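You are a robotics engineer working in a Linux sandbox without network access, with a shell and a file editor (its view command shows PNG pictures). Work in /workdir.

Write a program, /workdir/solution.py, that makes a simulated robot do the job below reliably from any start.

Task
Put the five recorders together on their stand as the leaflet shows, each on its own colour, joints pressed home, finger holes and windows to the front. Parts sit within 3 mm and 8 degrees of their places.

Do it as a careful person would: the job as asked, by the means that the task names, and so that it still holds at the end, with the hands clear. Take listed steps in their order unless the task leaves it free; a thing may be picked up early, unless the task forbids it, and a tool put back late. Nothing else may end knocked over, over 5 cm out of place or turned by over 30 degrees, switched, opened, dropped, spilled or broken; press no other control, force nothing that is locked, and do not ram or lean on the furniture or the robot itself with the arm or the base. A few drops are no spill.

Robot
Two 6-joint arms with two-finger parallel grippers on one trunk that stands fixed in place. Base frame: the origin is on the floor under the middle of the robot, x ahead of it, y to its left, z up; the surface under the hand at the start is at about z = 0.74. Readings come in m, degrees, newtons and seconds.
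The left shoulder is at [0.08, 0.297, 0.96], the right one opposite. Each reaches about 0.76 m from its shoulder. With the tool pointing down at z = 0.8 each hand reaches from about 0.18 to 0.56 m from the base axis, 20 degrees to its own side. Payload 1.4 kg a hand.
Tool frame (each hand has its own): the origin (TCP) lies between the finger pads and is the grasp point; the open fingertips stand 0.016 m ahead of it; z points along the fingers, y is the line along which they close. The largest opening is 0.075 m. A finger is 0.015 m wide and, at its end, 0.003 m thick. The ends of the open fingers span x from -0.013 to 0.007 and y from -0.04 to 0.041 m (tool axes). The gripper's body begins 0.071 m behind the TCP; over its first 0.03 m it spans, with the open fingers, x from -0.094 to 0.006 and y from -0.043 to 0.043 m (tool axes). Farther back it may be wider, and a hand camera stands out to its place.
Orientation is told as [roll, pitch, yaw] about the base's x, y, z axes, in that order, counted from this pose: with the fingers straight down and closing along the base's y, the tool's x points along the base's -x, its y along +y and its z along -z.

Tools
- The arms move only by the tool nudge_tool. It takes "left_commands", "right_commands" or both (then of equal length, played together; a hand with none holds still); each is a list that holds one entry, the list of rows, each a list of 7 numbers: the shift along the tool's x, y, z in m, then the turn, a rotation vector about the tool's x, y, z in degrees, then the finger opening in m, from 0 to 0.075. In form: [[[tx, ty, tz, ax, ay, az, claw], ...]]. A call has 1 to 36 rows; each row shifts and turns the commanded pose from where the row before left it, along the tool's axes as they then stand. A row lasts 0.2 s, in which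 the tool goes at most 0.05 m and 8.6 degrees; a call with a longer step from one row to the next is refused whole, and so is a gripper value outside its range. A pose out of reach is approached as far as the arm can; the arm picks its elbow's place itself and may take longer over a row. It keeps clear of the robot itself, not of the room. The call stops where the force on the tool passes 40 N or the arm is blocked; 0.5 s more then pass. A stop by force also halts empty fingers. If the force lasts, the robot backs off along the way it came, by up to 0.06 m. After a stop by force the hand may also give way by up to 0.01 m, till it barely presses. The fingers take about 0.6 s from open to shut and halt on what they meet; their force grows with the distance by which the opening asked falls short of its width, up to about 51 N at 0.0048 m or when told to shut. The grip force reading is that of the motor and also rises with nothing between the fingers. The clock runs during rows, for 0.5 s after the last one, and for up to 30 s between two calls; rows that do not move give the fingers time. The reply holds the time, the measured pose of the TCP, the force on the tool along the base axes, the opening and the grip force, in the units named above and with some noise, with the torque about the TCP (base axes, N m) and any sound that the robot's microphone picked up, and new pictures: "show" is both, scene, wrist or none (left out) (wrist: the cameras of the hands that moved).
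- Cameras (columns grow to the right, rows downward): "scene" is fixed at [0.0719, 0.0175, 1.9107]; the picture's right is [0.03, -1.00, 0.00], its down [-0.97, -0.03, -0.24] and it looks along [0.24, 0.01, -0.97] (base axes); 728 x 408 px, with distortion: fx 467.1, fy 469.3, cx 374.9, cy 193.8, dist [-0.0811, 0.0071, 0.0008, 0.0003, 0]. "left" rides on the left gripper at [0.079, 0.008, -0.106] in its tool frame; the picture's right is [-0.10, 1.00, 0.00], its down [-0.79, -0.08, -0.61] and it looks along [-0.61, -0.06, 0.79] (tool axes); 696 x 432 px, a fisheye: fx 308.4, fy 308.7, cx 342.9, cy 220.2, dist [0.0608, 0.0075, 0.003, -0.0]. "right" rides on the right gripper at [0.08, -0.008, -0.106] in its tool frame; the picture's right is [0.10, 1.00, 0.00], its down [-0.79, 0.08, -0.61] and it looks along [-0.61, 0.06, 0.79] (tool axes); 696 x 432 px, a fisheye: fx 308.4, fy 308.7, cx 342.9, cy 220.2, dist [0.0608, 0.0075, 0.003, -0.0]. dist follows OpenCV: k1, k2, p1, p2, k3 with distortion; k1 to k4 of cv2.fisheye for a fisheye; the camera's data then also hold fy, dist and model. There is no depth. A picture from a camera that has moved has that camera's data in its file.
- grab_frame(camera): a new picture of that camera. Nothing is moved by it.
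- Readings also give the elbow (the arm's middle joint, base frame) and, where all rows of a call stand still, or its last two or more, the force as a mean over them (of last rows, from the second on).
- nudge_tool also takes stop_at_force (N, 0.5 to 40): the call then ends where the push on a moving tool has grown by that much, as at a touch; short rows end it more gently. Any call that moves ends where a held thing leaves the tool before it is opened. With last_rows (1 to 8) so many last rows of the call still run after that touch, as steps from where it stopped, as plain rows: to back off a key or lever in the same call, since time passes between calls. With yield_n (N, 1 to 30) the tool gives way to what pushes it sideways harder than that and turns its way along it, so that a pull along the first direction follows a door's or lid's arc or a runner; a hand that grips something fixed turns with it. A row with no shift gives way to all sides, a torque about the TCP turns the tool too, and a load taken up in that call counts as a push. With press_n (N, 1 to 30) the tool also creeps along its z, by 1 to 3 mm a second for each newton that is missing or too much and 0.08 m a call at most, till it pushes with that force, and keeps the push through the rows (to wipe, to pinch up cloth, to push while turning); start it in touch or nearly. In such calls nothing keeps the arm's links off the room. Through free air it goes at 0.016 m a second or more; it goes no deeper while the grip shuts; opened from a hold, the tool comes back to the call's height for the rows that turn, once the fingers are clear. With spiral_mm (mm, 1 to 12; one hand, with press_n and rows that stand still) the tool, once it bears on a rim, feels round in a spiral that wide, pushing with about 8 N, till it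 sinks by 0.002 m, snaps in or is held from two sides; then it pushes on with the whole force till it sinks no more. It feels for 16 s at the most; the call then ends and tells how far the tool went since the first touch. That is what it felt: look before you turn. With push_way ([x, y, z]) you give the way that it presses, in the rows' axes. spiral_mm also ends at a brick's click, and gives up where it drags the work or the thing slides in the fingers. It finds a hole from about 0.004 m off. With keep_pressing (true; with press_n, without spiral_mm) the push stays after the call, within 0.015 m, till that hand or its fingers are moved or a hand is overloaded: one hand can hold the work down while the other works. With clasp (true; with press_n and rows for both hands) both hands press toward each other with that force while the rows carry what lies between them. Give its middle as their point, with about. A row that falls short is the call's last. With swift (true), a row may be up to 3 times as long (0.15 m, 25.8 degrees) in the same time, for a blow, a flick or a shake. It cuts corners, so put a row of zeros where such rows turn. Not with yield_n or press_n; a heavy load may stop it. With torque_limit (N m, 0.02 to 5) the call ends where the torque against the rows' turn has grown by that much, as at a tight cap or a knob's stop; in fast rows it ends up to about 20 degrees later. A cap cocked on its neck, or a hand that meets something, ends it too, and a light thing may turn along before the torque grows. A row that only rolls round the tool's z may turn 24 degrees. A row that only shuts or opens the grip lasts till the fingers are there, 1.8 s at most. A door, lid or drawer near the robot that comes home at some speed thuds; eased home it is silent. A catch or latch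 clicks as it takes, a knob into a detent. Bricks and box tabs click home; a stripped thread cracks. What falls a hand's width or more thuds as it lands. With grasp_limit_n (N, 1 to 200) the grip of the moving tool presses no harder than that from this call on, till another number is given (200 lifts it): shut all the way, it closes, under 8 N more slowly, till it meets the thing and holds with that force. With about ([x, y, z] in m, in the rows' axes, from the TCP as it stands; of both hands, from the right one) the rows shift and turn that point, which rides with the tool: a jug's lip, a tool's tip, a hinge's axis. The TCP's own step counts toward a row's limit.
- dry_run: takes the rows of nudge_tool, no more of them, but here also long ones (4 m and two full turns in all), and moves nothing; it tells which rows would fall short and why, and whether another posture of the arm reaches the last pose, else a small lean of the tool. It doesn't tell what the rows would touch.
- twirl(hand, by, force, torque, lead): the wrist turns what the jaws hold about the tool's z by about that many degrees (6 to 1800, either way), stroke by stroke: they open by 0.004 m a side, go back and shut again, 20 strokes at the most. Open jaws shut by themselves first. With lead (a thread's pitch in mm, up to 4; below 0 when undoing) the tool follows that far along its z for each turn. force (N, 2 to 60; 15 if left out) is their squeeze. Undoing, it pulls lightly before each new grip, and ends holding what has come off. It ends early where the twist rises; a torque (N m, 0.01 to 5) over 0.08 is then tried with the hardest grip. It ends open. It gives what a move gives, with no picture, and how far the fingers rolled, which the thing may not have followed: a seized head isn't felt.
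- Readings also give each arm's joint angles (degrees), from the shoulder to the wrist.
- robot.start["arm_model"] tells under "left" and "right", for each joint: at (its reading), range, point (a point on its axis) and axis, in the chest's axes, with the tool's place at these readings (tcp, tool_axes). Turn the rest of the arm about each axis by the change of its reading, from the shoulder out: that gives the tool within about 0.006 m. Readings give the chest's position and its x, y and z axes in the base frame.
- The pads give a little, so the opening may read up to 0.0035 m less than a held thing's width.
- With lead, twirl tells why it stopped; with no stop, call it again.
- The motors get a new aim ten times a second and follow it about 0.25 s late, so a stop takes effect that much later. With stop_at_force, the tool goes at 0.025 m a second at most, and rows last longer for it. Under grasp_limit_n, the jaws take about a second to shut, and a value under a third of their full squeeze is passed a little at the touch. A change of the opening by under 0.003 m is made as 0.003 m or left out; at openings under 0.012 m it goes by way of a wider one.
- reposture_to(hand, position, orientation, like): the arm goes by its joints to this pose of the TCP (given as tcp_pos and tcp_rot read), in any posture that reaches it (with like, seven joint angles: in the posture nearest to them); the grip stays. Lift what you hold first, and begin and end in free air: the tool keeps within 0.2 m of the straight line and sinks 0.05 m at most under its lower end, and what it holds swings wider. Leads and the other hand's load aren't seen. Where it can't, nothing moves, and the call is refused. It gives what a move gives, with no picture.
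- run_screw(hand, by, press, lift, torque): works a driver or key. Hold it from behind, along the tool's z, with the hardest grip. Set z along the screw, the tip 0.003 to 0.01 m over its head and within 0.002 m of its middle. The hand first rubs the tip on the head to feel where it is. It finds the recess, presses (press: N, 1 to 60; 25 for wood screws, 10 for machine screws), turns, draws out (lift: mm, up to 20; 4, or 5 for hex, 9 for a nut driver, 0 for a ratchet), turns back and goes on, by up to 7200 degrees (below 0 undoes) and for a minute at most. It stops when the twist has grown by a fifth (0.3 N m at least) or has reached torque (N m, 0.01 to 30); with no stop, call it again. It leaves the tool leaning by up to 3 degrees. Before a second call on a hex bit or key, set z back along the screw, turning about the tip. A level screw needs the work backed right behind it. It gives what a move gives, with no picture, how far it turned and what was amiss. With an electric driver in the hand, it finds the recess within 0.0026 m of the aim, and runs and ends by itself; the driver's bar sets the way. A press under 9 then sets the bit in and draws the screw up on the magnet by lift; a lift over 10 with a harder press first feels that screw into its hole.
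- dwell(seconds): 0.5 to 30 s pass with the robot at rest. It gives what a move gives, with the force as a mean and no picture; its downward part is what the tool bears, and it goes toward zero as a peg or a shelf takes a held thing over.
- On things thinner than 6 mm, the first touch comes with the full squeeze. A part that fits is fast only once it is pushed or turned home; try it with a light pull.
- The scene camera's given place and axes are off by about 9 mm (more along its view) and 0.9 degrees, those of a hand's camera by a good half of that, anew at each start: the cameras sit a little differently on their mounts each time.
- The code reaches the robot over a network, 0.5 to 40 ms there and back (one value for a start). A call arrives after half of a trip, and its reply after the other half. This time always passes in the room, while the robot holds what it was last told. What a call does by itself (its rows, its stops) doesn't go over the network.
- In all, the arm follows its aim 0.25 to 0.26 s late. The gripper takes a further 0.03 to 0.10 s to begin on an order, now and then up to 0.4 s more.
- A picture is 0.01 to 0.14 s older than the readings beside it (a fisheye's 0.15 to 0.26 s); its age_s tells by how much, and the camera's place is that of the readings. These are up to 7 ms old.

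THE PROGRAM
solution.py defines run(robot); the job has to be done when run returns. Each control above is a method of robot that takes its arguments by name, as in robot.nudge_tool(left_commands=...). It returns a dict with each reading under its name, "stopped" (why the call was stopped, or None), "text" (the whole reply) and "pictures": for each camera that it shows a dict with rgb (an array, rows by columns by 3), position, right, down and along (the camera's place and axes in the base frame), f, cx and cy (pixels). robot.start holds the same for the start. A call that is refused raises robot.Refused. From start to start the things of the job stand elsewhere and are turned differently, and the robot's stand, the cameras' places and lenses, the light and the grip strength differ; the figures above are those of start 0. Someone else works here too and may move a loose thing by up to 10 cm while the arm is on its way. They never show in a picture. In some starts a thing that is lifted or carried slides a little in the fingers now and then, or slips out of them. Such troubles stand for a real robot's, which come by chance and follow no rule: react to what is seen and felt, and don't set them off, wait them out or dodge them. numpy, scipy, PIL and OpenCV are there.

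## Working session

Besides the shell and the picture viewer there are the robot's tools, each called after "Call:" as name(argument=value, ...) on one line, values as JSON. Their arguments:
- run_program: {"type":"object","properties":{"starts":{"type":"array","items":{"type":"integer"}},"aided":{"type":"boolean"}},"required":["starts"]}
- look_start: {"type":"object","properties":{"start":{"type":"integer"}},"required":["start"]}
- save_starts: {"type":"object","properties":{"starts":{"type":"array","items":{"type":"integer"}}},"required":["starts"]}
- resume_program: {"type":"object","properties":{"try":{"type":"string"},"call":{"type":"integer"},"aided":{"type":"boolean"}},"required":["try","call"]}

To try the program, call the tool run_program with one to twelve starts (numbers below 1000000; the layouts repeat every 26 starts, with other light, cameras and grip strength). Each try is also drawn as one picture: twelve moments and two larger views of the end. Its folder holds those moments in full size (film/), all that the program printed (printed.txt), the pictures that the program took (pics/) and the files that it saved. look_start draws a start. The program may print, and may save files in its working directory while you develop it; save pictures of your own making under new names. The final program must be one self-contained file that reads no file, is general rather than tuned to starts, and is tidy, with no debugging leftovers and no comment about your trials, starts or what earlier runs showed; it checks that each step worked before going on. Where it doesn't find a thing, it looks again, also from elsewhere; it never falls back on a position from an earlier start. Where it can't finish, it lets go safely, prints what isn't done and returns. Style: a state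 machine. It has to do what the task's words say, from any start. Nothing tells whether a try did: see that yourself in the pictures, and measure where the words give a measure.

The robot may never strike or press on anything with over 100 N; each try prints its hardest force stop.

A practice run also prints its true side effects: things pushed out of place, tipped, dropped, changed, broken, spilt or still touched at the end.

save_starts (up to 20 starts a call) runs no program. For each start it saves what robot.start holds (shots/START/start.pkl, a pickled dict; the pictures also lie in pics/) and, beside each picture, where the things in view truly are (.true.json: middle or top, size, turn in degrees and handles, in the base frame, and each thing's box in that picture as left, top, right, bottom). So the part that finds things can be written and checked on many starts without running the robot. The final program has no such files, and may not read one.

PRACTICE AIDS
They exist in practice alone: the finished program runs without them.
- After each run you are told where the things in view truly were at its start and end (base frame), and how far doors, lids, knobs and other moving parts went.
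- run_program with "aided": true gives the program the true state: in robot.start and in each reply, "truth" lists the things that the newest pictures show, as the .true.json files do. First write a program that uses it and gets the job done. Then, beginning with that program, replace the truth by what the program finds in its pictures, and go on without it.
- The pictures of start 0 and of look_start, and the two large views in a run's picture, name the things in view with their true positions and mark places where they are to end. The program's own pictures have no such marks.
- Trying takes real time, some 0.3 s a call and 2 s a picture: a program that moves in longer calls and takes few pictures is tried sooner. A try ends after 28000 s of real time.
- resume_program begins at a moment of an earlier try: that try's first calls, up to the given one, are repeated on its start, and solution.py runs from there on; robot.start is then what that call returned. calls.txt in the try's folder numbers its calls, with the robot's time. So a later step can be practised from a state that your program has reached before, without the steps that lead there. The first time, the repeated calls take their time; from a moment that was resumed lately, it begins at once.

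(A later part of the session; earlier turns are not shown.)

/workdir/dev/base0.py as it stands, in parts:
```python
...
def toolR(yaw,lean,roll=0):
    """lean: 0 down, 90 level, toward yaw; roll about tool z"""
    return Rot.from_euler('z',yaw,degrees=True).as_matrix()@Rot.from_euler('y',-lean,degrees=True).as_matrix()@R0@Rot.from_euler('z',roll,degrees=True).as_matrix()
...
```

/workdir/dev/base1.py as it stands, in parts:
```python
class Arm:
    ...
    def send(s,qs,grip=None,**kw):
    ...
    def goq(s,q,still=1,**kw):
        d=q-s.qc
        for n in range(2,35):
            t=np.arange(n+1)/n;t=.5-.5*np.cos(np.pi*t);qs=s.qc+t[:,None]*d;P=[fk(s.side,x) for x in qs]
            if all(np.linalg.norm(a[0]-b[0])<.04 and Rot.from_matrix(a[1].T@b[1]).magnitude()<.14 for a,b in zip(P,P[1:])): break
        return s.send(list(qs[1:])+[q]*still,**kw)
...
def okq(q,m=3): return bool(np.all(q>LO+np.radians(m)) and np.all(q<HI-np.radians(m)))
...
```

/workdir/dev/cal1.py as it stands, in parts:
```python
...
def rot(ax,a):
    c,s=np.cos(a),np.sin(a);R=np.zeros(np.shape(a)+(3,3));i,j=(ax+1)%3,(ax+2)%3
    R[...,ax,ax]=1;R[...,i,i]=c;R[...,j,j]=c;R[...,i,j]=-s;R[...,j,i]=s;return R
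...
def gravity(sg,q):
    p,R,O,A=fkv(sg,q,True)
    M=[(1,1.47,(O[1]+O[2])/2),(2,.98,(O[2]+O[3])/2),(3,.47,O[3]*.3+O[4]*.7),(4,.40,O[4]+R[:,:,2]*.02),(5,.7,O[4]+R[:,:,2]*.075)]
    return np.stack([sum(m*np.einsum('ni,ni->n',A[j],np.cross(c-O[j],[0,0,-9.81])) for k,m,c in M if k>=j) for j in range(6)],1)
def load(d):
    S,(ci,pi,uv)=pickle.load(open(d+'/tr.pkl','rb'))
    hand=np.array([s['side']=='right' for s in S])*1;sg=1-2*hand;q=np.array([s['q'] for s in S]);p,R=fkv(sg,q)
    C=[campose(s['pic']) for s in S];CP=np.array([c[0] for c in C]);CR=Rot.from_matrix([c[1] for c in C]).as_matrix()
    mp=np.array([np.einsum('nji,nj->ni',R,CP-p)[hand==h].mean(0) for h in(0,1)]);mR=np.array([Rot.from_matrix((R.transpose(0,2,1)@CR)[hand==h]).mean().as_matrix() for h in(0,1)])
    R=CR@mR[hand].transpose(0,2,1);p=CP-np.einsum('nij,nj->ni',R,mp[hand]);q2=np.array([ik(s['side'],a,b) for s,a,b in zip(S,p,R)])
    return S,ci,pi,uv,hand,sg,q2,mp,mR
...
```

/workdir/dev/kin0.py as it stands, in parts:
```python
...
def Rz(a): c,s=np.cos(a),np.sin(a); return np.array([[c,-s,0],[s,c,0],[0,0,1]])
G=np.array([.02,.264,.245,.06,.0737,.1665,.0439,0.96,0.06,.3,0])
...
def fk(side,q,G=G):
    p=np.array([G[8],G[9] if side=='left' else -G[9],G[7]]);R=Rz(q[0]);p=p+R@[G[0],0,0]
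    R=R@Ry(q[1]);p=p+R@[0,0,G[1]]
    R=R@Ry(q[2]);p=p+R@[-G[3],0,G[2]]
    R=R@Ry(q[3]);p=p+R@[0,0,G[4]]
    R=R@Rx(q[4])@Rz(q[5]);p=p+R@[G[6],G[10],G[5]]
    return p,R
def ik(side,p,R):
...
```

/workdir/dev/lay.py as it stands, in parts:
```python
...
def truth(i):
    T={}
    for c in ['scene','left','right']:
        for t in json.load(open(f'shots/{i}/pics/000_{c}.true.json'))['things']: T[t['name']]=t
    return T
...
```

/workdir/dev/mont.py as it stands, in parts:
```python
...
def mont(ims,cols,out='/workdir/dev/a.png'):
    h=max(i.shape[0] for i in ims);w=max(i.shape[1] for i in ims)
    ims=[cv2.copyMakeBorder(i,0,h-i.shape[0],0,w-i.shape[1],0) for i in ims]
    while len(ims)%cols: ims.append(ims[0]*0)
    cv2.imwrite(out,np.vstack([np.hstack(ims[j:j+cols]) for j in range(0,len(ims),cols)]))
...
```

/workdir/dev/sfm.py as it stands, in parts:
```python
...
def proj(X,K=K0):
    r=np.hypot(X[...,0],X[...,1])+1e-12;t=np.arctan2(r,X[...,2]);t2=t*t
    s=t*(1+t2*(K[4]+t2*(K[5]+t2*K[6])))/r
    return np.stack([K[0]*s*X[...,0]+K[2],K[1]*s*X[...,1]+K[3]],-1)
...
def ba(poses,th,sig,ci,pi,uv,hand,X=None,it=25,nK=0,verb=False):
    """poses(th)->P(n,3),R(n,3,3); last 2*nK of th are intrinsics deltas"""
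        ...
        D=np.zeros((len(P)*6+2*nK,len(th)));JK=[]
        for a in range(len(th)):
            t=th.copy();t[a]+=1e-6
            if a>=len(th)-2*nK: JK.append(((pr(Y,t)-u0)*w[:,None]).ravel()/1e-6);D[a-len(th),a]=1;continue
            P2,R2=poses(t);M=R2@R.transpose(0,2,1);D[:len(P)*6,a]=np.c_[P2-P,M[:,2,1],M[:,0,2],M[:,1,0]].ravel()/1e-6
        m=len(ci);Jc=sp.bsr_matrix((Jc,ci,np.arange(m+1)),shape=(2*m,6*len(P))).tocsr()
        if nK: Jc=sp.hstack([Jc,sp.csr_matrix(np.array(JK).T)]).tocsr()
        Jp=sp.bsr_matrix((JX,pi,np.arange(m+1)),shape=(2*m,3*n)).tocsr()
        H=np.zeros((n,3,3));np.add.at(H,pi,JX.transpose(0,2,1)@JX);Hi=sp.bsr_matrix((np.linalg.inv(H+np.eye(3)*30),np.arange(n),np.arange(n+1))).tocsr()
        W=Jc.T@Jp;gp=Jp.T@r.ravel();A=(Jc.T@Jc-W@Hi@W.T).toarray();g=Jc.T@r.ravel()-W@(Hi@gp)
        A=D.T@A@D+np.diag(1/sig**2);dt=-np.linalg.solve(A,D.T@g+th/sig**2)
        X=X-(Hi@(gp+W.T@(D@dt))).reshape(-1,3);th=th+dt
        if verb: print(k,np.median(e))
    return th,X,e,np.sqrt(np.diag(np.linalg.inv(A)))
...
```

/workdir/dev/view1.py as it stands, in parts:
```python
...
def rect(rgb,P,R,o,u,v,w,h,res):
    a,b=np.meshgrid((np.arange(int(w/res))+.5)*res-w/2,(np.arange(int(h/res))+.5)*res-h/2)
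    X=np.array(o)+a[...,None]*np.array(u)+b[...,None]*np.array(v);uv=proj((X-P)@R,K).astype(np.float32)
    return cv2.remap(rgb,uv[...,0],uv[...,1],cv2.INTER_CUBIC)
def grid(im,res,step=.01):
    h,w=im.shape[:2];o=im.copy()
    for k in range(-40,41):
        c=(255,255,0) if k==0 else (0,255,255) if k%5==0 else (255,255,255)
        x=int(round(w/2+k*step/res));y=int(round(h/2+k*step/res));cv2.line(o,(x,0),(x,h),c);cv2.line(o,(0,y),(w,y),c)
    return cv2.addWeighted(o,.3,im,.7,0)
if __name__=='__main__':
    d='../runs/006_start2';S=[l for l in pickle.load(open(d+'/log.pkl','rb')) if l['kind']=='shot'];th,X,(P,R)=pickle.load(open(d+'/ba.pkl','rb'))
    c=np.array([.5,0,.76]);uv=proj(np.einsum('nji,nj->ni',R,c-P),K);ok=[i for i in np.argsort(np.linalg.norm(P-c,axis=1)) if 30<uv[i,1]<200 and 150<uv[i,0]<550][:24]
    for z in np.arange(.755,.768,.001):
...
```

View /workdir/dev/a.png

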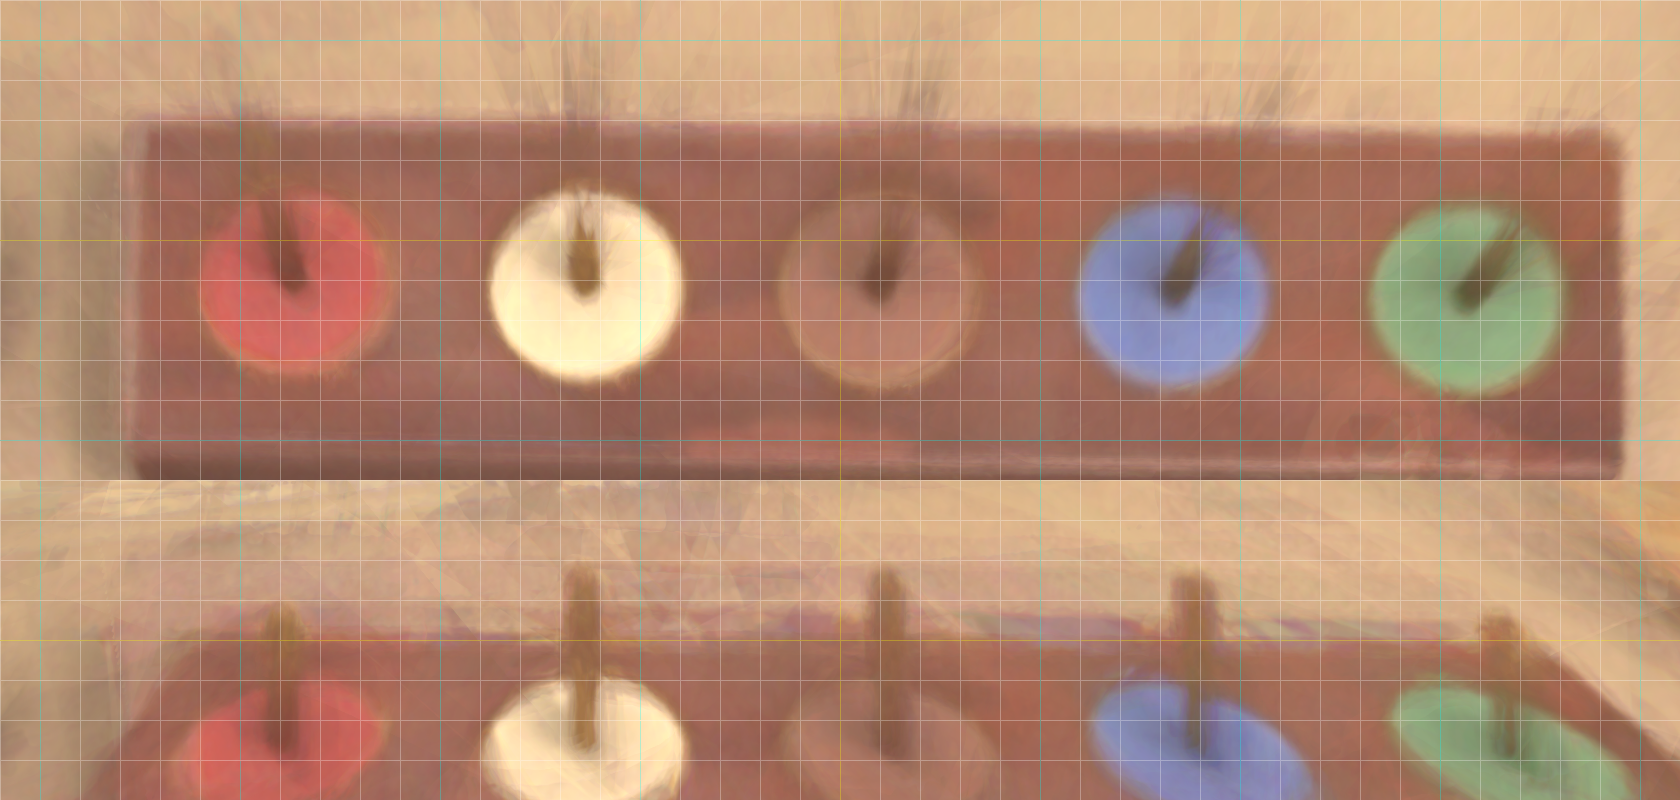

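```bash
cd /workdir/dev; cat > cal2.py <<'E'
from cal1 import *
def fkg(sg,q,T):
    # T (n,7,6): small shift+turn before every joint and at tool
    n=len(q);p=np.array([.06,0,.96])+np.outer(sg,[0,.3,0]);R=np.tile(np.eye(3),(n,1,1))
    for j,(ax,off) in enumerate([(2,[.02,0,0]),(1,[0,0,.264]),(1,[-.06,0,.245]),(1,[0,0,G[4]]),(0,[0,0,0]),(2,[G[6],0,G[5]])]):
        p=p+np.einsum('nij,nj->ni',R,T[:,j,:3]);R=R@Rot.from_rotvec(T[:,j,3:]).as_matrix()@rot(ax,q[:,j]);p=p+R@np.array(off,float)
    return p,R
for d in sys.argv[1:]:
    S,ci,pi,uv,hand,sg,q,mp,mR=load(d);tau=gravity(sg,q);dq=np.sign([s['dq'] for s in S]);lag=np.array([s['qc'] for s in S])-q
    def poses(th):
        T=th[:156].reshape(2,13,6)[hand];qq=q+T[:,0]+T[:,1]*tau+T[:,2]*np.tanh(tau/.05)+T[:,3]*dq+T[:,4]*(q-[0,0,1.5,.5,0,0])+T[:,5]*lag
        p,R=fkg(sg,qq,T[:,7:])
        return p+np.einsum('nij,nj->ni',R,mp[hand]+T[:,6,:3]),R@Rot.from_rotvec(T[:,6,3:]).as_matrix()@mR[hand]
    X=None;th=np.zeros(166)
    for use in([1,1,1,1,0,0,1,1,0,0,0,0,0],[1,1,1,1,0,1,1,1,0,0,0,0,0],[1,1,1,1,1,1,1,1,0,0,0,0,0],[1]*13):
        s=np.array([[.05]*6,[.02]*6,[.02]*6,[.02]*6,[.03]*6,[.5]*6,[.01]*3+[.01]*3]+[[.003]*3+[.005]*3]*6)*(np.array(use)[:,None]+1e-5)
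        sig=np.r_[s.ravel(),s.ravel(),[5,5,5,5,.02]*2]
        th,X,e,sd=ba(poses,th,sig,ci,pi,uv,hand,X,nK=5,it=12);print(use,np.median(e))
    print(np.hstack([th[:156].reshape(2,13,6)[h]*np.array([[57.3]*6]*4+[[100]*6]*2+[[1e3]*3+[57.3]*3]*7) for h in(0,1)]))
E
time python3 cal2.py ../runs/006_start0 ../runs/006_start2
```

```text
[1, 1, 1, 1, 0, 0, 1, 1, 0, 0, 0, 0, 0] 0.4383547859855376
[1, 1, 1, 1, 0, 1, 1, 1, 0, 0, 0, 0, 0] 0.4185765128479165
[1, 1, 1, 1, 1, 1, 1, 1, 0, 0, 0, 0, 0] 0.41118859350562575
[1, 1, 1, 1, 1, 1, 1, 1, 1, 1, 1, 1, 1] 0.40186383287283095
[[  1.01  -0.93   1.38  -0.06   1.21  -2.18   0.46   0.06   0.57  -1.24  -0.42  -2.49]
 [ -0.     0.23  -0.11   0.4   -0.13  -0.    -0.     0.14  -0.08  -0.06   0.31  -0.  ]
 [ -0.    -0.15   0.22  -0.03   0.03  -0.    -0.     0.05   0.09   0.25   0.05  -0.  ]
 [ -0.16   0.03   0.02   0.02  -0.2   -0.13  -0.13  -0.03  -0.04  -0.02   0.04  -0.07]
 [ -0.3   -2.46   0.12   0.14  -0.73  -0.08   0.1   -1.41  -0.04  -0.5   -0.09  -0.01]
 [  2.21  -8.22  -4.13  -6.6    4.    -0.69 -10.91  -5.02  -2.03  -6.67 -16.87  -7.27]
 [  4.68   2.17  -4.43  -0.22  -0.07  -0.1   -6.88   0.1    0.4   -0.08   0.27  -0.1 ]
 [ -1.29  -1.08  -0.27  -0.     0.04   0.01   0.67   1.44   0.29   0.    -0.05   0.  ]
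 [  1.9   -0.23  -0.27  -0.01  -0.01   0.01  -0.27  -0.33   0.29  -0.07   0.     0.01]
 [ -0.55  -0.23  -1.89   0.05   0.01   0.04  -0.12  -0.33  -0.67   0.01   0.01   0.03]
 [  0.66  -0.24  -1.2    0.01  -0.     0.05   0.86  -0.33  -1.62  -0.    -0.01   0.05]
 [ -0.38  -0.24  -2.32   0.01   0.     0.03   0.19  -0.33  -1.18  -0.    -0.01   0.02]
 [ -0.38   0.29  -0.4    0.01  -0.11  -0.02   0.19   0.75   0.04  -0.    -0.01  -0.02]]
[1, 1, 1, 1, 0, 0, 1, 1, 0, 0, 0, 0, 0] 0.457664059845068
[1, 1, 1, 1, 0, 1, 1, 1, 0, 0, 0, 0, 0] 0.4416041134808649
[1, 1, 1, 1, 1, 1, 1, 1, 0, 0, 0, 0, 0] 0.43415375920271254
[1, 1, 1, 1, 1, 1, 1, 1, 1, 1, 1, 1, 1] 0.4154361514661702
[[ -0.62   0.3    0.3   -0.53   0.37   3.35  -0.21   0.89  -0.13   2.04   3.36  -0.02]
 [  0.     0.05  -0.03   0.43   0.33   0.     0.     0.02   0.03   0.63   1.4    0.  ]
 [  0.     0.05   0.05  -0.03   0.01   0.     0.     0.1   -0.02   0.26   0.1    0.  ]
 [ -0.14  -0.06  -0.    -0.03  -0.15  -0.06  -0.19  -0.     0.06  -0.05  -0.19  -0.17]
 [ -0.15   0.29   0.51   0.33  -0.25  -0.11   0.14   1.18   0.96   0.79   0.69  -0.13]
 [ -6.21  -0.86  -2.11  -2.86  -0.57 -10.12   0.01  -6.1   -5.96  -0.38   6.18   6.21]
 [ -2.75  -0.36   6.     0.6    0.02   0.14   4.13  -3.38  -3.96  -0.19  -0.8    0.02]
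 [ -1.9   -1.6   -0.1   -0.19   0.24  -0.01   1.56   1.89   0.18   0.18  -0.28  -0.  ]
 [  2.96  -0.26  -0.12   0.     0.    -0.01   2.73   0.03   0.16  -0.04   0.01  -0.  ]
 [  0.    -0.26  -0.56   0.06   0.    -0.04   0.24   0.03  -1.85  -0.05  -0.    -0.04]
 [  0.43  -0.26  -0.9    0.04  -0.01   0.04  -0.34   0.03  -0.87  -0.13   0.02   0.01]
 [  0.28  -0.26   0.16   0.    -0.01  -0.03   0.99   0.03   0.03   0.03   0.01   0.12]
 [  0.28   0.24   0.54   0.    -0.04   0.03   0.99  -0.43  -0.36   0.03   0.08  -0.  ]]
real	0m15.903s
user	0m25.641s
sys	0m0.338s
```

```bash
cd /workdir/dev; cat > cal3.py <<'E'
from view1 import *
from scipy.optimize import least_squares
import itertools
CO=np.array(list(itertools.product([-.5,.5],repeat=3)))
for d in sys.argv[1:]:
    S,_=pickle.load(open(d+'/tr.pkl','rb'));th,X,(P,R)=pickle.load(open(d+'/ba.pkl','rb'))
    I=[];C=[];B=[];N=[]
    for i,s in enumerate(S):
        for t in s['truth']:
            if i==0 and len(I)==0: print(t)
            b=t.get('box')
            if b and 'head' not in t['name'] and b[0]>3 and b[1]>3 and b[2]<690 and b[3]<428:
                I.append(i);C.append((CO*t['size'])@Rz(np.radians(t['yaw'])).T+t['centre']);B.append(b);N.append(t['name'])
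    print(len(I))
E
python3 cal3.py ../runs/006_start2 | tail -3; ls ../runs/006_start2/pics | head -12
```

```text
{'name': 'green recorder body', 'centre': [0.549, -0.384, 0.817], 'size': [0.02, 0.02, 0.122], 'yaw': -70.0, 'tilt': 0, 'foot_top_z': [0.756, 0.878]}
{'name': 'green recorder head', 'centre': [0.375, 0.148, 0.753], 'size': [0.027, 0.027, 0.094], 'yaw': -156.0, 'tilt': 89, 'foot_top_z': [0.739, 0.768]}
0
000_left.json
000_left.png
000_right.json
000_right.png
000_scene.json
000_scene.png
006_left.json
006_left.png
008_left.json
008_left.png
011_left.json
011_left.png
```

```bash
cd /workdir/dev; cat > view2.py <<'E'
from view1 import *
from lay import truth
d='../runs/006_start0';S=[l for l in pickle.load(open(d+'/log.pkl','rb')) if l['kind']=='shot'];th,X,(P,R)=pickle.load(open(d+'/ba.pkl','rb'))
T=truth(0);ims=[]
pts=[(n,[*t['centre'][:2],t['foot_top_z'][1] if 'head' not in n else t['centre'][2]]) for n,t in T.items() if 'board' not in n and ('body' not in n or 'gr' in n)]+[('stand',[.45,.05,.762])]
for n,c in pts:
    c=np.array(c);uv=proj(np.einsum('nji,nj->ni',R,c-P),K);ok=[i for i in np.argsort(np.linalg.norm(P-c,axis=1)) if 15<uv[i,1]<200 and 80<uv[i,0]<620][:7]
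    if not ok: continue
    A=np.array([rect(S[i]['pic']['rgb'],P[i],R[i],c,[0,-1,0],[-1,0,0],.14,.14,.0005) for i in ok]);im=grid(np.clip(np.median(A,0)*1.2,0,255).astype(np.uint8),.0005);cv2.putText(im,n,(3,14),0,.5,(0,0,0));ims.append(im[...,::-1].copy())
mont(ims,6)
E
python3 view2.py
```

```text
Traceback (most recent call last):
  File "/workdir/dev/view2.py", line 4, in <module>
    T=truth(0);ims=[]
  File "/workdir/dev/lay.py", line 5, in truth
    for t in json.load(open(f'shots/{i}/pics/000_{c}.true.json'))['things']: T[t['name']]=t
                       ~~~~^^^^^^^^^^^^^^^^^^^^^^^^^^^^^^^^^^^^^
FileNotFoundError: [Errno 2] No such file or directory: 'shots/0/pics/000_scene.true.json'
```

View /workdir/dev/a.png

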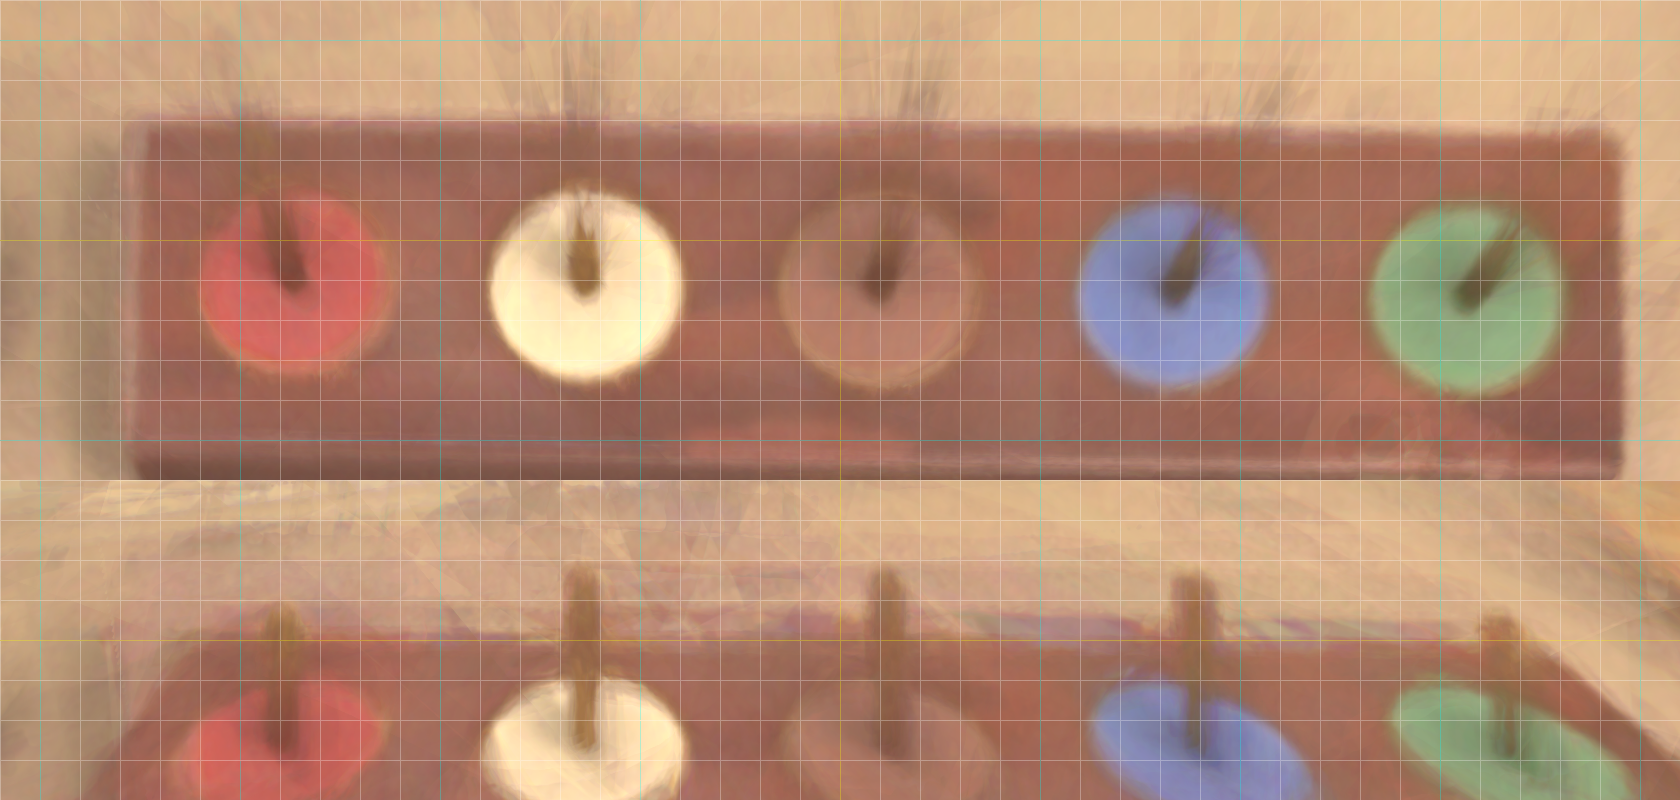

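```bash
cd /workdir/dev; sed -i "s#f'shots/#f'/workdir/shots/#" lay.py; rm a.png; python3 view2.py
```

```text
(no output)
```

View /workdir/dev/a.png

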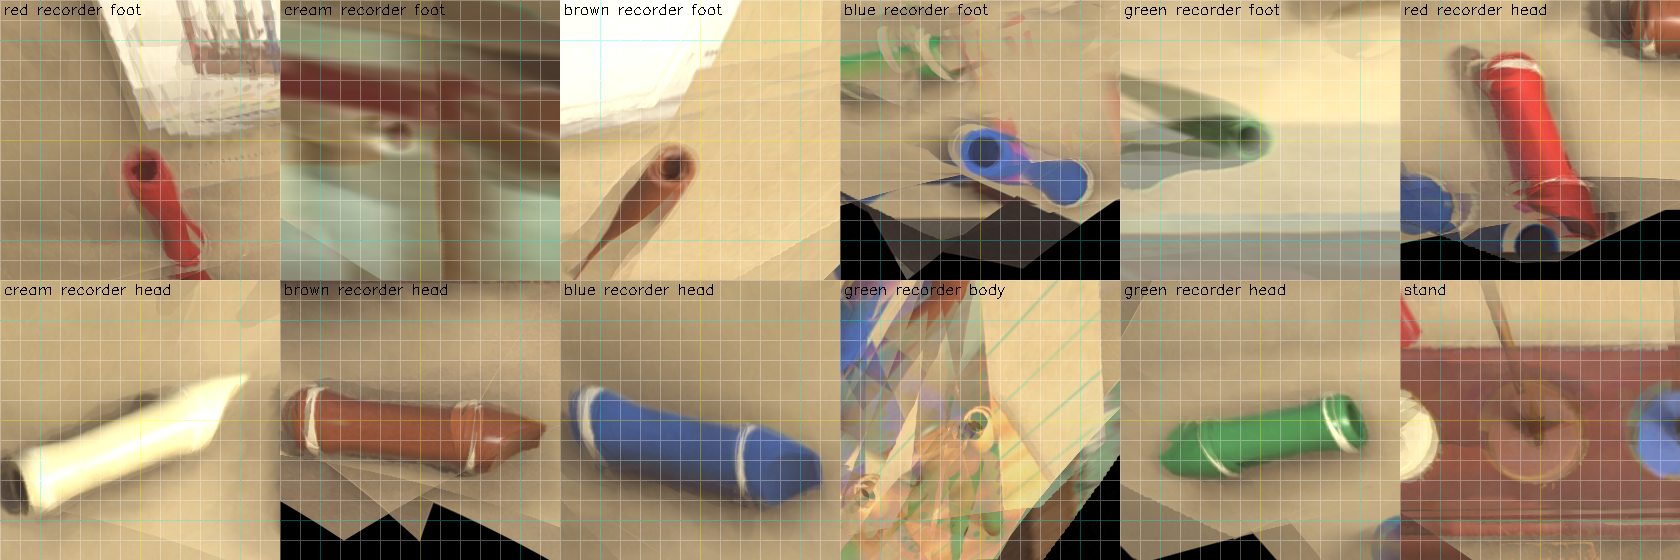

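```bash
cd /workdir/dev; sed -i 's/np.linalg.inv(H+np.eye(3)\*30)/np.linalg.inv(H+np.eye(3)*1e-6+RAD)/; s/^        H=np.zeros((n,3,3));np.add.at(H,pi,JX/        v=X-P.mean(0);nv=np.linalg.norm(v,axis=1)[:,None,None];RAD=v[:,:,None]*v[:,None,:]\/nv**4*max(.003,30*.4**k)\n&/' sfm.py; sed -i 's/it=14/it=20/; s/it=12/it=20/' cal1.py; time python3 cal1.py ../runs/006_start0 ../runs/006_start2; python3 view2.py
```

```text
[[  78.43    7.79 -106.51]
 [  79.33   -7.94 -107.07]]
[1, 0, 0, 0, 1, 0] 0.8253106478895655
[1, 1, 0, 0, 1, 0] 0.7546786499058428
[1, 1, 1, 1, 1, 0] 0.4322148284583599
[1, 1, 1, 1, 1, 1] 0.42443836059295587
[[ 0.97  0.02  0.86 -0.11  1.12 -2.15]
 [-0.    0.04  0.    0.38  0.59 -0.  ]
 [-0.    0.    0.14 -0.02  0.03 -0.  ]
 [-0.15 -0.07 -0.01 -0.06 -0.16 -0.14]
 [ 5.69  1.39 -5.15 -0.14 -0.11 -0.09]
 [ 0.15  0.99 -0.74  0.05  0.07  0.01]]
[[ 0.51  0.46  0.34 -1.66 -0.47 -2.52]
 [-0.    0.05  0.03  0.16  0.33 -0.  ]
 [-0.    0.05  0.06  0.05  0.07 -0.  ]
 [-0.17 -0.05 -0.03 -0.1  -0.11 -0.13]
 [-6.19  0.68  1.04 -0.06  0.23 -0.1 ]
 [-0.15 -0.99  0.74  0.02 -0.07  0.01]]
free 0.27115574463459735 [ 0.16 -0.15 -1.12  0.02 -0.    0.11 -0.36 -1.2  -0.17 -0.  ]
[0.07 0.09 0.15 0.15 0.1  0.09] [0.15 0.19 0.22 0.21 0.18 0.17]
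[[  78.37    7.8  -106.53]
 [  79.32   -7.96 -106.95]]
[1, 0, 0, 0, 1, 0] 0.8273350252737717
[1, 1, 0, 0, 1, 0] 0.8001009192914047
[1, 1, 1, 1, 1, 0] 0.46481136973611764
[1, 1, 1, 1, 1, 1] 0.44338229085512565
[[-0.95  0.34  0.44 -0.48  0.29  3.4 ]
 [-0.    0.04 -0.01  0.26  0.53 -0.  ]
 [-0.    0.06  0.07 -0.03  0.03 -0.  ]
 [-0.15 -0.07 -0.02 -0.07 -0.15 -0.15]
 [-2.7  -1.21  6.71  0.64  0.01  0.14]
 [-0.13 -1.42 -0.13 -0.16  0.23 -0.01]]
[[-0.24  0.82  0.03  2.31  3.46 -0.01]
 [-0.    0.04  0.04  0.34  0.51 -0.  ]
 [-0.    0.13  0.01  0.32  0.11 -0.  ]
 [-0.19 -0.07  0.01 -0.05 -0.12 -0.12]
 [ 5.08 -1.82 -3.91 -0.17 -0.76  0.01]
 [ 0.13  1.42  0.13  0.17 -0.23 -0.  ]]
free 0.2596157640661221 [ 0.12 -0.26 -0.9  -0.2  -0.    0.16 -0.44 -1.   -0.34 -0.  ]
[0.13 0.17 0.3  0.19 0.09 0.11] [0.15 0.19 0.22 0.21 0.18 0.17]
real	0m32.024s
user	0m52.346s
sys	0m0.497s
```

View /workdir/dev/a.png

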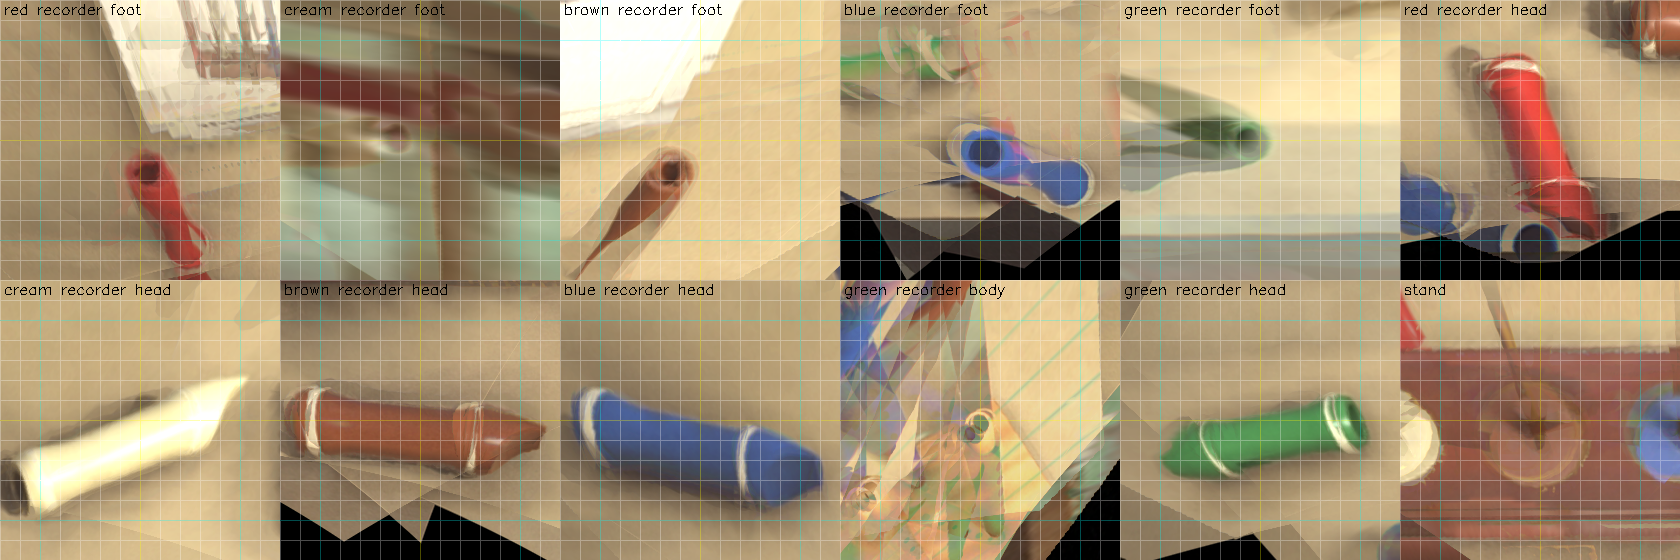

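```bash
cd /workdir/dev; cat > tri.py <<'E'
from view1 import *
from lay import truth
from scipy.optimize import least_squares
def fitcircle(S,P,R,c,r,L0=8,maxd=.45):
    c=np.array(c,float);uv=proj(np.einsum('nji,nj->ni',R,c-P),K)
    ok=[i for i in range(len(S)) if 15<uv[i,1]<215 and 60<uv[i,0]<640 and np.linalg.norm(P[i]-c)<maxd]
    a=np.linspace(0,2*np.pi,40,endpoint=False);E=np.c_[np.cos(a),np.sin(a),0*a];x=np.r_[c,r]
    ims={i:np.log(cv2.GaussianBlur(S[i]['pic']['rgb'].astype(np.float32),(0,0),.6)+15) for i in ok}
    pr=lambda x:proj((x[:3]+x[3]*E-P[ok][:,None])@R[ok],K)
    if len(ok)<3: return x*0,0
    for L in [L0]*4+[L0/2]*4+[2]*8:
        u=pr(x);t=np.roll(u,-1,1)-np.roll(u,1,1);n=t[...,::-1]*[1,-1];n/=np.linalg.norm(n,axis=-1,keepdims=True);s=np.linspace(-L,L,41);D=[]
        for k,i in enumerate(ok):
            g=(u[k][:,None]+n[k][:,None]*s[:,None]).astype(np.float32);v=cv2.remap(ims[i],g[...,0],g[...,1],cv2.INTER_CUBIC);e=np.linalg.norm(np.gradient(v,axis=1),axis=2)**8;D.append((e*s).sum(1)/(e.sum(1)+1e-30))
        D=np.array(D);x=least_squares(lambda y:(((pr(y)-u)*n).sum(-1)-D).ravel(),x,loss='cauchy',f_scale=L/3).x
    return x*1e3,len(ok)
for st,sc in((0,[.45,.05]),(2,[.5,0])):
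    d=f'../runs/006_start{st}';S=[l for l in pickle.load(open(d+'/log.pkl','rb')) if l['kind']=='shot'];th,X,(P,R)=pickle.load(open(d+'/ba.pkl','rb'))
    for k in(2,1,-1,-2): print(st,k,*fitcircle(S,P,R,[sc[0]-.01,sc[1]+k*.074-(.01 if st else 0),.762],.024))
    if st==0:
        print(fitcircle(S,P,R,[.544,.142,.791],.007,3),fitcircle(S,P,R,[.566,-.153,.806],.008,3))
E
python3 tri.py
```

```text
0 2 [444.11 199.48 756.32  24.13] 35
0 1 [444.9  125.28 756.55  24.27] 36
0 -1 [446.32 -22.74 756.53  24.37] 33
0 -2 [447.15 -97.05 756.5   24.23] 22
(array([553.38, 147.3 , 780.98,   6.42]), 30) (array([ 579.89, -165.24,  795.46,    7.33]), 23)
2 2 [493.24 138.28 758.01  23.98] 31
2 1 [491.42  63.96 758.33  24.46] 30
2 -1 [488.81 -84.54 758.9   24.14] 28
2 -2 [ 486.83 -158.93  759.4    24.21] 14
```

```bash
cd /workdir/dev; cat > tri2.py <<'E'
exec(open('tri.py').read().split('for st,sc')[0])
for st in (0,2):
    d=f'../runs/006_start{st}';S=[l for l in pickle.load(open(d+'/log.pkl','rb')) if l['kind']=='shot'];th,X,(P,R)=pickle.load(open(d+'/ba.pkl','rb'))
    for n,t in truth(st).items():
        if 'foot' not in n: continue
        c=np.array([*t['centre'][:2],t['foot_top_z'][1]]);uv=proj(np.einsum('nji,nj->ni',R,c-P),K)
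        ok=[i for i in np.argsort(np.linalg.norm(P-c,axis=1)) if 15<uv[i,1]<200 and 60<uv[i,0]<640][:14]
        g=np.stack(np.meshgrid(*[np.arange(-.02,.0201,.001)]*3,indexing='ij'),-1).reshape(-1,41,3);tot=0
        for i in ok:
            s=.005/np.linalg.norm(P[i]-c)*308;im=np.log(S[i]['pic']['rgb'].max(2).astype(np.float32)+5);im=cv2.GaussianBlur(im,(0,0),s*.6)-cv2.GaussianBlur(im,(0,0),s*.9)
            u=proj((c+g-P[i])@R[i],K).astype(np.float32);tot=tot+cv2.remap(im,u[...,0],u[...,1],1)
        if ok: print(st,n,c,g.reshape(-1,3)[tot.argmin()]*1e3,len(ok))
    m=(X[:,0]>.9)&(X[:,0]<1.3)&(np.bincount(pickle.load(open(d+'/tr.pkl','rb'))[1][1])>8);print(m.sum(),np.histogram(X[m,0],20))
E
python3 tri2.py
```

```text
0 red recorder foot [0.56 0.14 0.79] [ -6.   1. -10.] 14
0 cream recorder foot [ 0.33 -0.45  0.81] [ 1. -6. -9.] 4
0 brown recorder foot [ 0.58 -0.17  0.81] [ -2.   0. -11.] 14
0 blue recorder foot [0.23 0.28 0.81] [-8. -1. -4.] 14
0 green recorder foot [ 0.25 -0.32  0.79] [ 0. -5. -7.] 8
30 (array([2, 3, 4, 1, 1, 2, 3, 2, 1, 1, 0, 3, 3, 0, 0, 1, 1, 0, 0, 2]), array([0.92, 0.93, 0.93, 0.94, 0.94, 0.95, 0.95, 0.96, 0.97, 0.97, 0.98, 0.98, 0.99, 0.99, 1.  , 1.01, 1.01, 1.02, 1.02, 1.03, 1.03]))
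2 red recorder foot [0.38 0.27 0.79] [-4. -7. -4.] 14
2 cream recorder foot [ 0.41 -0.1   0.81] [-12.  -9.  -3.] 14
2 brown recorder foot [ 0.34 -0.22  0.81] [-14.  -8.  -1.] 14
2 blue recorder foot [0.42 0.51 0.81] [ 0. -7. -5.] 14
2 green recorder foot [ 0.36 -0.33  0.79] [-17.  -7.   0.] 14
13 (array([2, 0, 2, 0, 0, 1, 2, 0, 0, 1, 0, 0, 1, 1, 1, 1, 0, 0, 0, 1]), array([0.9 , 0.91, 0.92, 0.93, 0.95, 0.96, 0.97, 0.98, 0.99, 1.  , 1.01, 1.02, 1.03, 1.04, 1.06, 1.07, 1.08, 1.09, 1.1 , 1.11, 1.12]))
```

```bash
cd /workdir
cd dev; cat > mkcal0.py <<'E'
from cal1 import *
d='../runs/006_start0';th,X,(P,R)=pickle.load(open(d+'/ba.pkl','rb'));S,ci,pi,uv,hand,sg,q,mp,mR=load(d)
A=np.array([[553.4,147.3,781],[579.9,-165.2,795.5],[227,276,802],[248,-321,784],[330,-457,797]])/1e3;B=np.array([[559,145,791],[582,-168,806],[235,277,806],[248,-316,791],[329,-451,806]])/1e3
W=Rot.align_vectors(B-B.mean(0),A-A.mean(0))[0].as_matrix();t=B.mean(0)-W@A.mean(0);print((A@W.T+t-B)*1e3,(np.array([[444.1,199.5,756.3],[447.15,-97,756.5]])/1e3@W.T+t)*1e3,Rot.from_matrix(W).as_rotvec(degrees=True),(W@[.06,0,.92]+t-[.06,0,.92])*1e3)
T=th[:72].reshape(2,6,6).copy()
for h in(0,1):
    o=np.array([.06,.3-.6*h,.96]);T[h,5,:3]=W@(o+T[h,5,:3])+t-o;T[h,5,3:]=(Rot.from_matrix(W)*Rot.from_rotvec(T[h,5,3:])).as_rotvec()
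    T[h,4,:3]+=mp[h];T[h,4,3:]=(Rot.from_rotvec(T[h,4,3:])*Rot.from_matrix(mR[h])).as_rotvec()
open('cal0.py','w').write('CAL=np.array(%s)\n'%T.round(6).tolist())
E
python3 mkcal0.py
sed -n '/^def rot(/,/^def load/p' cal1.py | head -n -1 > kin1.py
cat > base2.py <<'E'
HP=np.radians([.48,1.1,1.05,1.15,.98,.9]);HM=np.radians([.48,1.35,1.05,1.25,.98,.9])
def truepose(side,q,way):
    h=int(side=='right');T=CAL[h];sg=np.array([1-2*h]);tau=gravity(sg,q[None])[0]
    p,R=fk(side,q+T[0]+T[1]*tau+T[2]*np.tanh(tau/.05)+T[3]*way);B=Rot.from_rotvec(T[5,3:]).as_matrix();o=np.array([.06,.3*sg[0],.96])
    return o+B@(p-o)+T[5,:3],B@R
class Arm2(Arm):
    way=np.zeros(6)
    def take(s,rep):
        old=getattr(s,'q',None);Arm.take(s,rep)
        if old is not None: s.way=np.clip(s.way+(s.q-old)/np.radians(.15),-1,1)
        s.p,s.R=truepose(s.side,s.q,s.way)
    def inv(s,p,R):
        q0=ik(s.side,np.array(p,float),R);q=q0.copy()
        for _ in range(5): q=q+q0-ik(s.side,*truepose(s.side,q,s.way))
        assert okq(q,1),(p,np.degrees(q))
        return q
    def comp(s,qs):
        out=[];q=s.q.copy();lead=s.qc-s.q
        for x in qs:
            m=np.abs(x-q)>np.radians(.08);lead=np.where(m,np.where(x>q,HP,-HM),lead);q=np.where(m,x,q);out.append(q+lead)
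        return out
    def go(s,p,R,**kw): return s.goq(s.comp([s.inv(p,R)])[0],**kw)
    def line(s,p,R=None,step=.01,still=1,**kw):
        R=s.R if R is None else R;p=np.array(p);rv=Rot.from_matrix(R@s.R.T).as_rotvec();n=int(max(np.linalg.norm(p-s.p)/step,np.linalg.norm(rv)/.07))+1
        qs=s.comp([s.inv(s.p+(p-s.p)*t,Rot.from_rotvec(rv*t).as_matrix()@s.R) for t in np.arange(1,n+1)/n])
        return s.send(qs+[qs[-1]]*still,**kw)
    def trim(s,p,R,n=2):
        for _ in range(n):
            e=s.inv(p,R)-s.q;lead=s.qc-s.q;same=(lead*np.sign(e)>.6*HP)
            qc=np.where(np.abs(e)<np.radians(.08),s.qc,np.where(same,s.qc+e,s.q+e+np.where(e>0,HP,-HM)*.9));s.send([qc,qc])
    def jaws(s,w,**kw): return s.send([s.qc]*2,grip=w,**kw)
    def shot(s,tag=''):
        rep=Arm.shot(s,tag);T=CAL[int(s.side=='right')]
        s.log[-1].update(P=s.p+s.R@T[4,:3],R=s.R@Rot.from_rotvec(T[4,3:]).as_matrix(),tools={a.side:(a.p,a.R,a.w) for a in ARMS});return rep
    def thing(s,name,rep=None):
        for t in (rep or s.rep)['truth']:
            if t['name']==name.replace(' ',' recorder '): return np.array(t['centre']),t['yaw'],t['tilt']
    def say(s,tag,name):
        t=s.thing(name);print(tag,'tcp',(s.p*1e3).round(1),'F',s.F,'w',s.w,s.rep[s.side+'_grasp_force'],'|',t and (t[0]*1e3,*t[1:]),[(k,v) for k,v in s.rep.items() if not k.startswith(('left_','right_','chest','truth','text','pict','clock','stopped')) and 'allow' not in k])
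ARMS=[]
E
cat > exp4.py <<'E'
def run(robot):
    log=[]
    L=Arm2(robot,'left',log);R=Arm2(robot,'right',log);ARMS[:]=[L,R]
    try: work(robot,L,R)
    finally: pickle.dump(log,open('log.pkl','wb'))
def work(robot,L,R):
    U=np.array([0,0,1.])
    # brown head
    h=np.array([.317,.098,.757]);T=toolR(-98,0)
    L.go(h+.1*U,T,grip=.055);L.shot('head');L.line(h+.04*U,T);L.shot('head');L.line(h+.004*U,T);L.trim(h+.004*U,T,1);L.shot('head');L.say('at','brown head');L.jaws(0);L.shot('head');L.say('shut','brown head')
    L.line(h+.12*U,T);L.say('up','brown head');L.shot('held')
    c=np.array([.36,.02,1.0])
    R.go([.28,-.15,1.03],toolR(40,45))
    for a,b in((-80,20),(-35,45),(-20,75)):
        L.go(c,toolR(a,90));T=toolR(b,65);R.go(c+.02*U-T[:,2]*.07,T);R.shot('held');L.shot('held');L.say('show','brown head')
    R.go([.22,-.22,1.03],toolR(50,45));R.shot('grip');L.go(c+[0,.05,0],toolR(-20,45));R.shot('grip')
    T=toolR(-98,0);L.go(h+.1*U,T);R.shot('grip');L.line(h+.004*U,T);L.jaws(.05);L.line(h+.13*U,T);L.say('back','brown head')
    peg=np.array([.45,-.098,.765])
    L.go([.44,.03,.87],toolR(-80,40),grip=.075);L.shot('peg')
    f=np.array([.248,-.316,.781]);T=toolR(0,25)
    R.go(f+.08*U,T,grip=.05);R.shot('foot');R.line(f,T);R.trim(f,T,1);R.shot('foot');R.say('at','green foot');R.jaws(0);R.shot('foot');R.say('shut','green foot')
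    R.line(f+.1*U,T);T=toolR(20,25);R.go([.32,-.13,.88],T);p=peg+(.041+.04)*U;R.go(p+.02*U,T);R.line(p,T);R.shot('over');L.shot('over');R.trim(p,T);R.say('over','green foot')
    p[:2]+=peg[:2]-R.thing('green foot')[0][:2];R.trim(p,T);R.say('over','green foot')
    for k in range(1,10): R.line(p-U*.005*k,T,step=.003);R.say('down','green foot')
    R.jaws(.045);R.say('open','green foot');R.line(p+.04*U,T);R.shot('placed');L.shot('placed');R.say('up','green foot')
    R.go([.27,-.2,.97],toolR(0,45))
    b=np.array([.411,-.339,.84]);T=toolR(0,50)
    R.go(b-T[:,2]*.1,T);R.shot('body');R.line(b,T);R.trim(b,T,1);R.shot('body');R.say('at','green body');R.jaws(0);R.say('shut','green body');R.shot('body')
    R.line(b+.17*U,T);R.say('up','green body');R.shot('body');R.go([.3,-.25,1.01],T);R.go([.33,-.1,1.0],T)
    p=peg+(.051+.084+.008)*U;R.go(p+.02*U,T);R.line(p,T);R.shot('over');L.shot('over');R.trim(p,T);R.say('over','green body')
    p[:2]+=peg[:2]-R.thing('green body')[0][:2];R.trim(p,T);R.say('over','green body');R.shot('over');L.shot('over')
    for k in range(1,16):
        R.line(p-U*.003*k,T,step=.003) if k<5 else R.send([R.qc+R.inv(p-U*.003*k,T)-R.inv(p-U*.003*(k-1),T)]*3)
        R.say('down','green body')
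    L.shot('in');R.shot('in')
    R.line(R.p,T);R.jaws(.045);R.say('open','green body');R.line(R.p-T[:,2]*.06,T);R.shot('placed');L.shot('placed');R.say('up','green body')
E
cat base0.py kin0.py kin1.py cal0.py base1.py base2.py exp4.py > ../solution.py
```

```text
[[ 0.93  1.33 -0.59]
 [-0.09  1.56  0.57]
 [ 0.08  2.59  0.26]
 [ 0.08 -1.71  0.02]
 [-1.   -3.77 -0.27]] [[451.72 199.92 763.96]
 [450.67 -96.59 765.42]] [-0.24 -0.81 -0.79] [2.63 6.43 3.02]
```

Call:
run_program(starts=[0], aided=true)

```text
start 0: the program crashed; ended at 54 s after 38 calls; force stops 0; side effects: none; picture: runs/007_start0/film.png
truly, at the start (base frame, m): red recorder foot middle [0.559, 0.145, 0.765], turned -79.0 degrees; cream recorder foot middle [0.329, -0.451, 0.773], turned 69.0 degrees; brown recorder foot middle [0.582, -0.168, 0.773], turned 125.0 degrees; blue recorder foot middle [0.235, 0.277, 0.773], turned 35.0 degrees; green recorder foot middle [0.248, -0.316, 0.765], turned -128.0 degrees; red recorder body middle [0.376, -0.283, 0.817], turned -46.0 degrees; red recorder head middle [0.258, 0.206, 0.753], turned 20.0 degrees; cream recorder body middle [0.419, -0.218, 0.835], turned -83.0 degrees; cream recorder head middle [0.46, 0.338, 0.755], turned 111.0 degrees; brown recorder body middle [0.487, -0.329, 0.835], turned -38.0 degrees; brown recorder head middle [0.317, 0.098, 0.755], turned 82.0 degrees; blue recorder body middle [0.453, -0.274, 0.835], turned -68.0 degrees; blue recorder head middle [0.504, 0.53, 0.755], turned 74.0 degrees; green recorder body middle [0.411, -0.339, 0.817], turned -30.0 degrees; green recorder head middle [0.309, 0.391, 0.753], turned -79.0 degrees; drying board middle [0.423, -0.292, 0.762], turned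 -58.0 degrees
truly, at the end (base frame, m): red recorder foot middle [0.559, 0.145, 0.765], turned -79.0 degrees; cream recorder foot middle [0.329, -0.451, 0.773], turned 69.0 degrees; brown recorder foot middle [0.582, -0.168, 0.773], turned 125.0 degrees; blue recorder foot middle [0.235, 0.277, 0.773], turned 35.0 degrees; green recorder foot middle [0.248, -0.316, 0.765], turned -128.0 degrees; red recorder body middle [0.376, -0.283, 0.817], turned -46.0 degrees; red recorder head middle [0.258, 0.206, 0.753], turned 20.0 degrees; cream recorder body middle [0.419, -0.218, 0.835], turned -83.0 degrees; cream recorder head middle [0.46, 0.338, 0.755], turned 111.0 degrees; brown recorder body middle [0.487, -0.329, 0.835], turned -38.0 degrees; brown recorder head middle [0.366, 0.083, 0.755], turned -171.0 degrees; blue recorder body middle [0.453, -0.274, 0.835], turned -68.0 degrees; blue recorder head middle [0.504, 0.53, 0.755], turned 74.0 degrees; green recorder body middle [0.411, -0.339, 0.817], turned -30.0 degrees; green recorder head middle [0.309, 0.391, 0.753], turned -79.0 degrees; recorder stand middle [0.45, 0.05, 0.773], turned -90.0 degrees
at tcp [315.9  97.7 760.3] F [-0.2 -1.1  2.2] w 0.055 0.1 | (array([366.,  83., 755.]), -171.0, 90) []
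shut tcp [315.9  97.7 760.3] F [-1.7 -0.5  2. ] w 0.0 39.2 | (array([366.,  83., 755.]), -171.0, 90) []
up tcp [316.3  99.1 872.4] F [-0.2 -0.3 -3.8] w 0.0 39.5 | (array([366.,  83., 755.]), -171.0, 90) []
show tcp [362.3  21.2 997. ] F [ 5.5 -4.1 -1.5] w 0.0 39.4 | (array([366.,  83., 755.]), -171.0, 90) []
show tcp [369.6  33.1 994.8] F [ 8.1 -1.5 -4. ] w 0.0 39.8 | (array([366.,  83., 755.]), -171.0, 90) []
show tcp [357.8  19.3 998.6] F [-1.7  6.1  1.6] w 0.0 39.1 | (array([366.,  83., 755.]), -171.0, 90) []
back tcp [316.5  96.1 883.1] F [ 0.2 -0.2 -2.8] w 0.0501 0.0 | (array([366.,  83., 755.]), -171.0, 90) []
Traceback (most recent call last):
  File "solution.py", line 140, in run
    try: work(robot,L,R)
         ~~~~^^^^^^^^^^^
  File "solution.py", line 157, in work
    R.go(f+.08*U,T,grip=.05);R.shot('foot');R.line(f,T);R.trim(f,T,1);R.shot('foot');R.say('at','green foot');R.jaws(0);R.shot('foot');R.say('shut','green foot')
                                            ~~~~~~^^^^^
  File "solution.py", line 122, in line
    return s.send(qs+[qs[-1]]*still,**kw)
           ~~~~~~^^^^^^^^^^^^^^^^^^^^^^^^
  File "solution.py", line 77, in send
    rep=s.r.nudge_tool(**{s.side+'_commands':[rows]},**kw)
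Refused: row 1 steps farther than a row can; nothing moved
```

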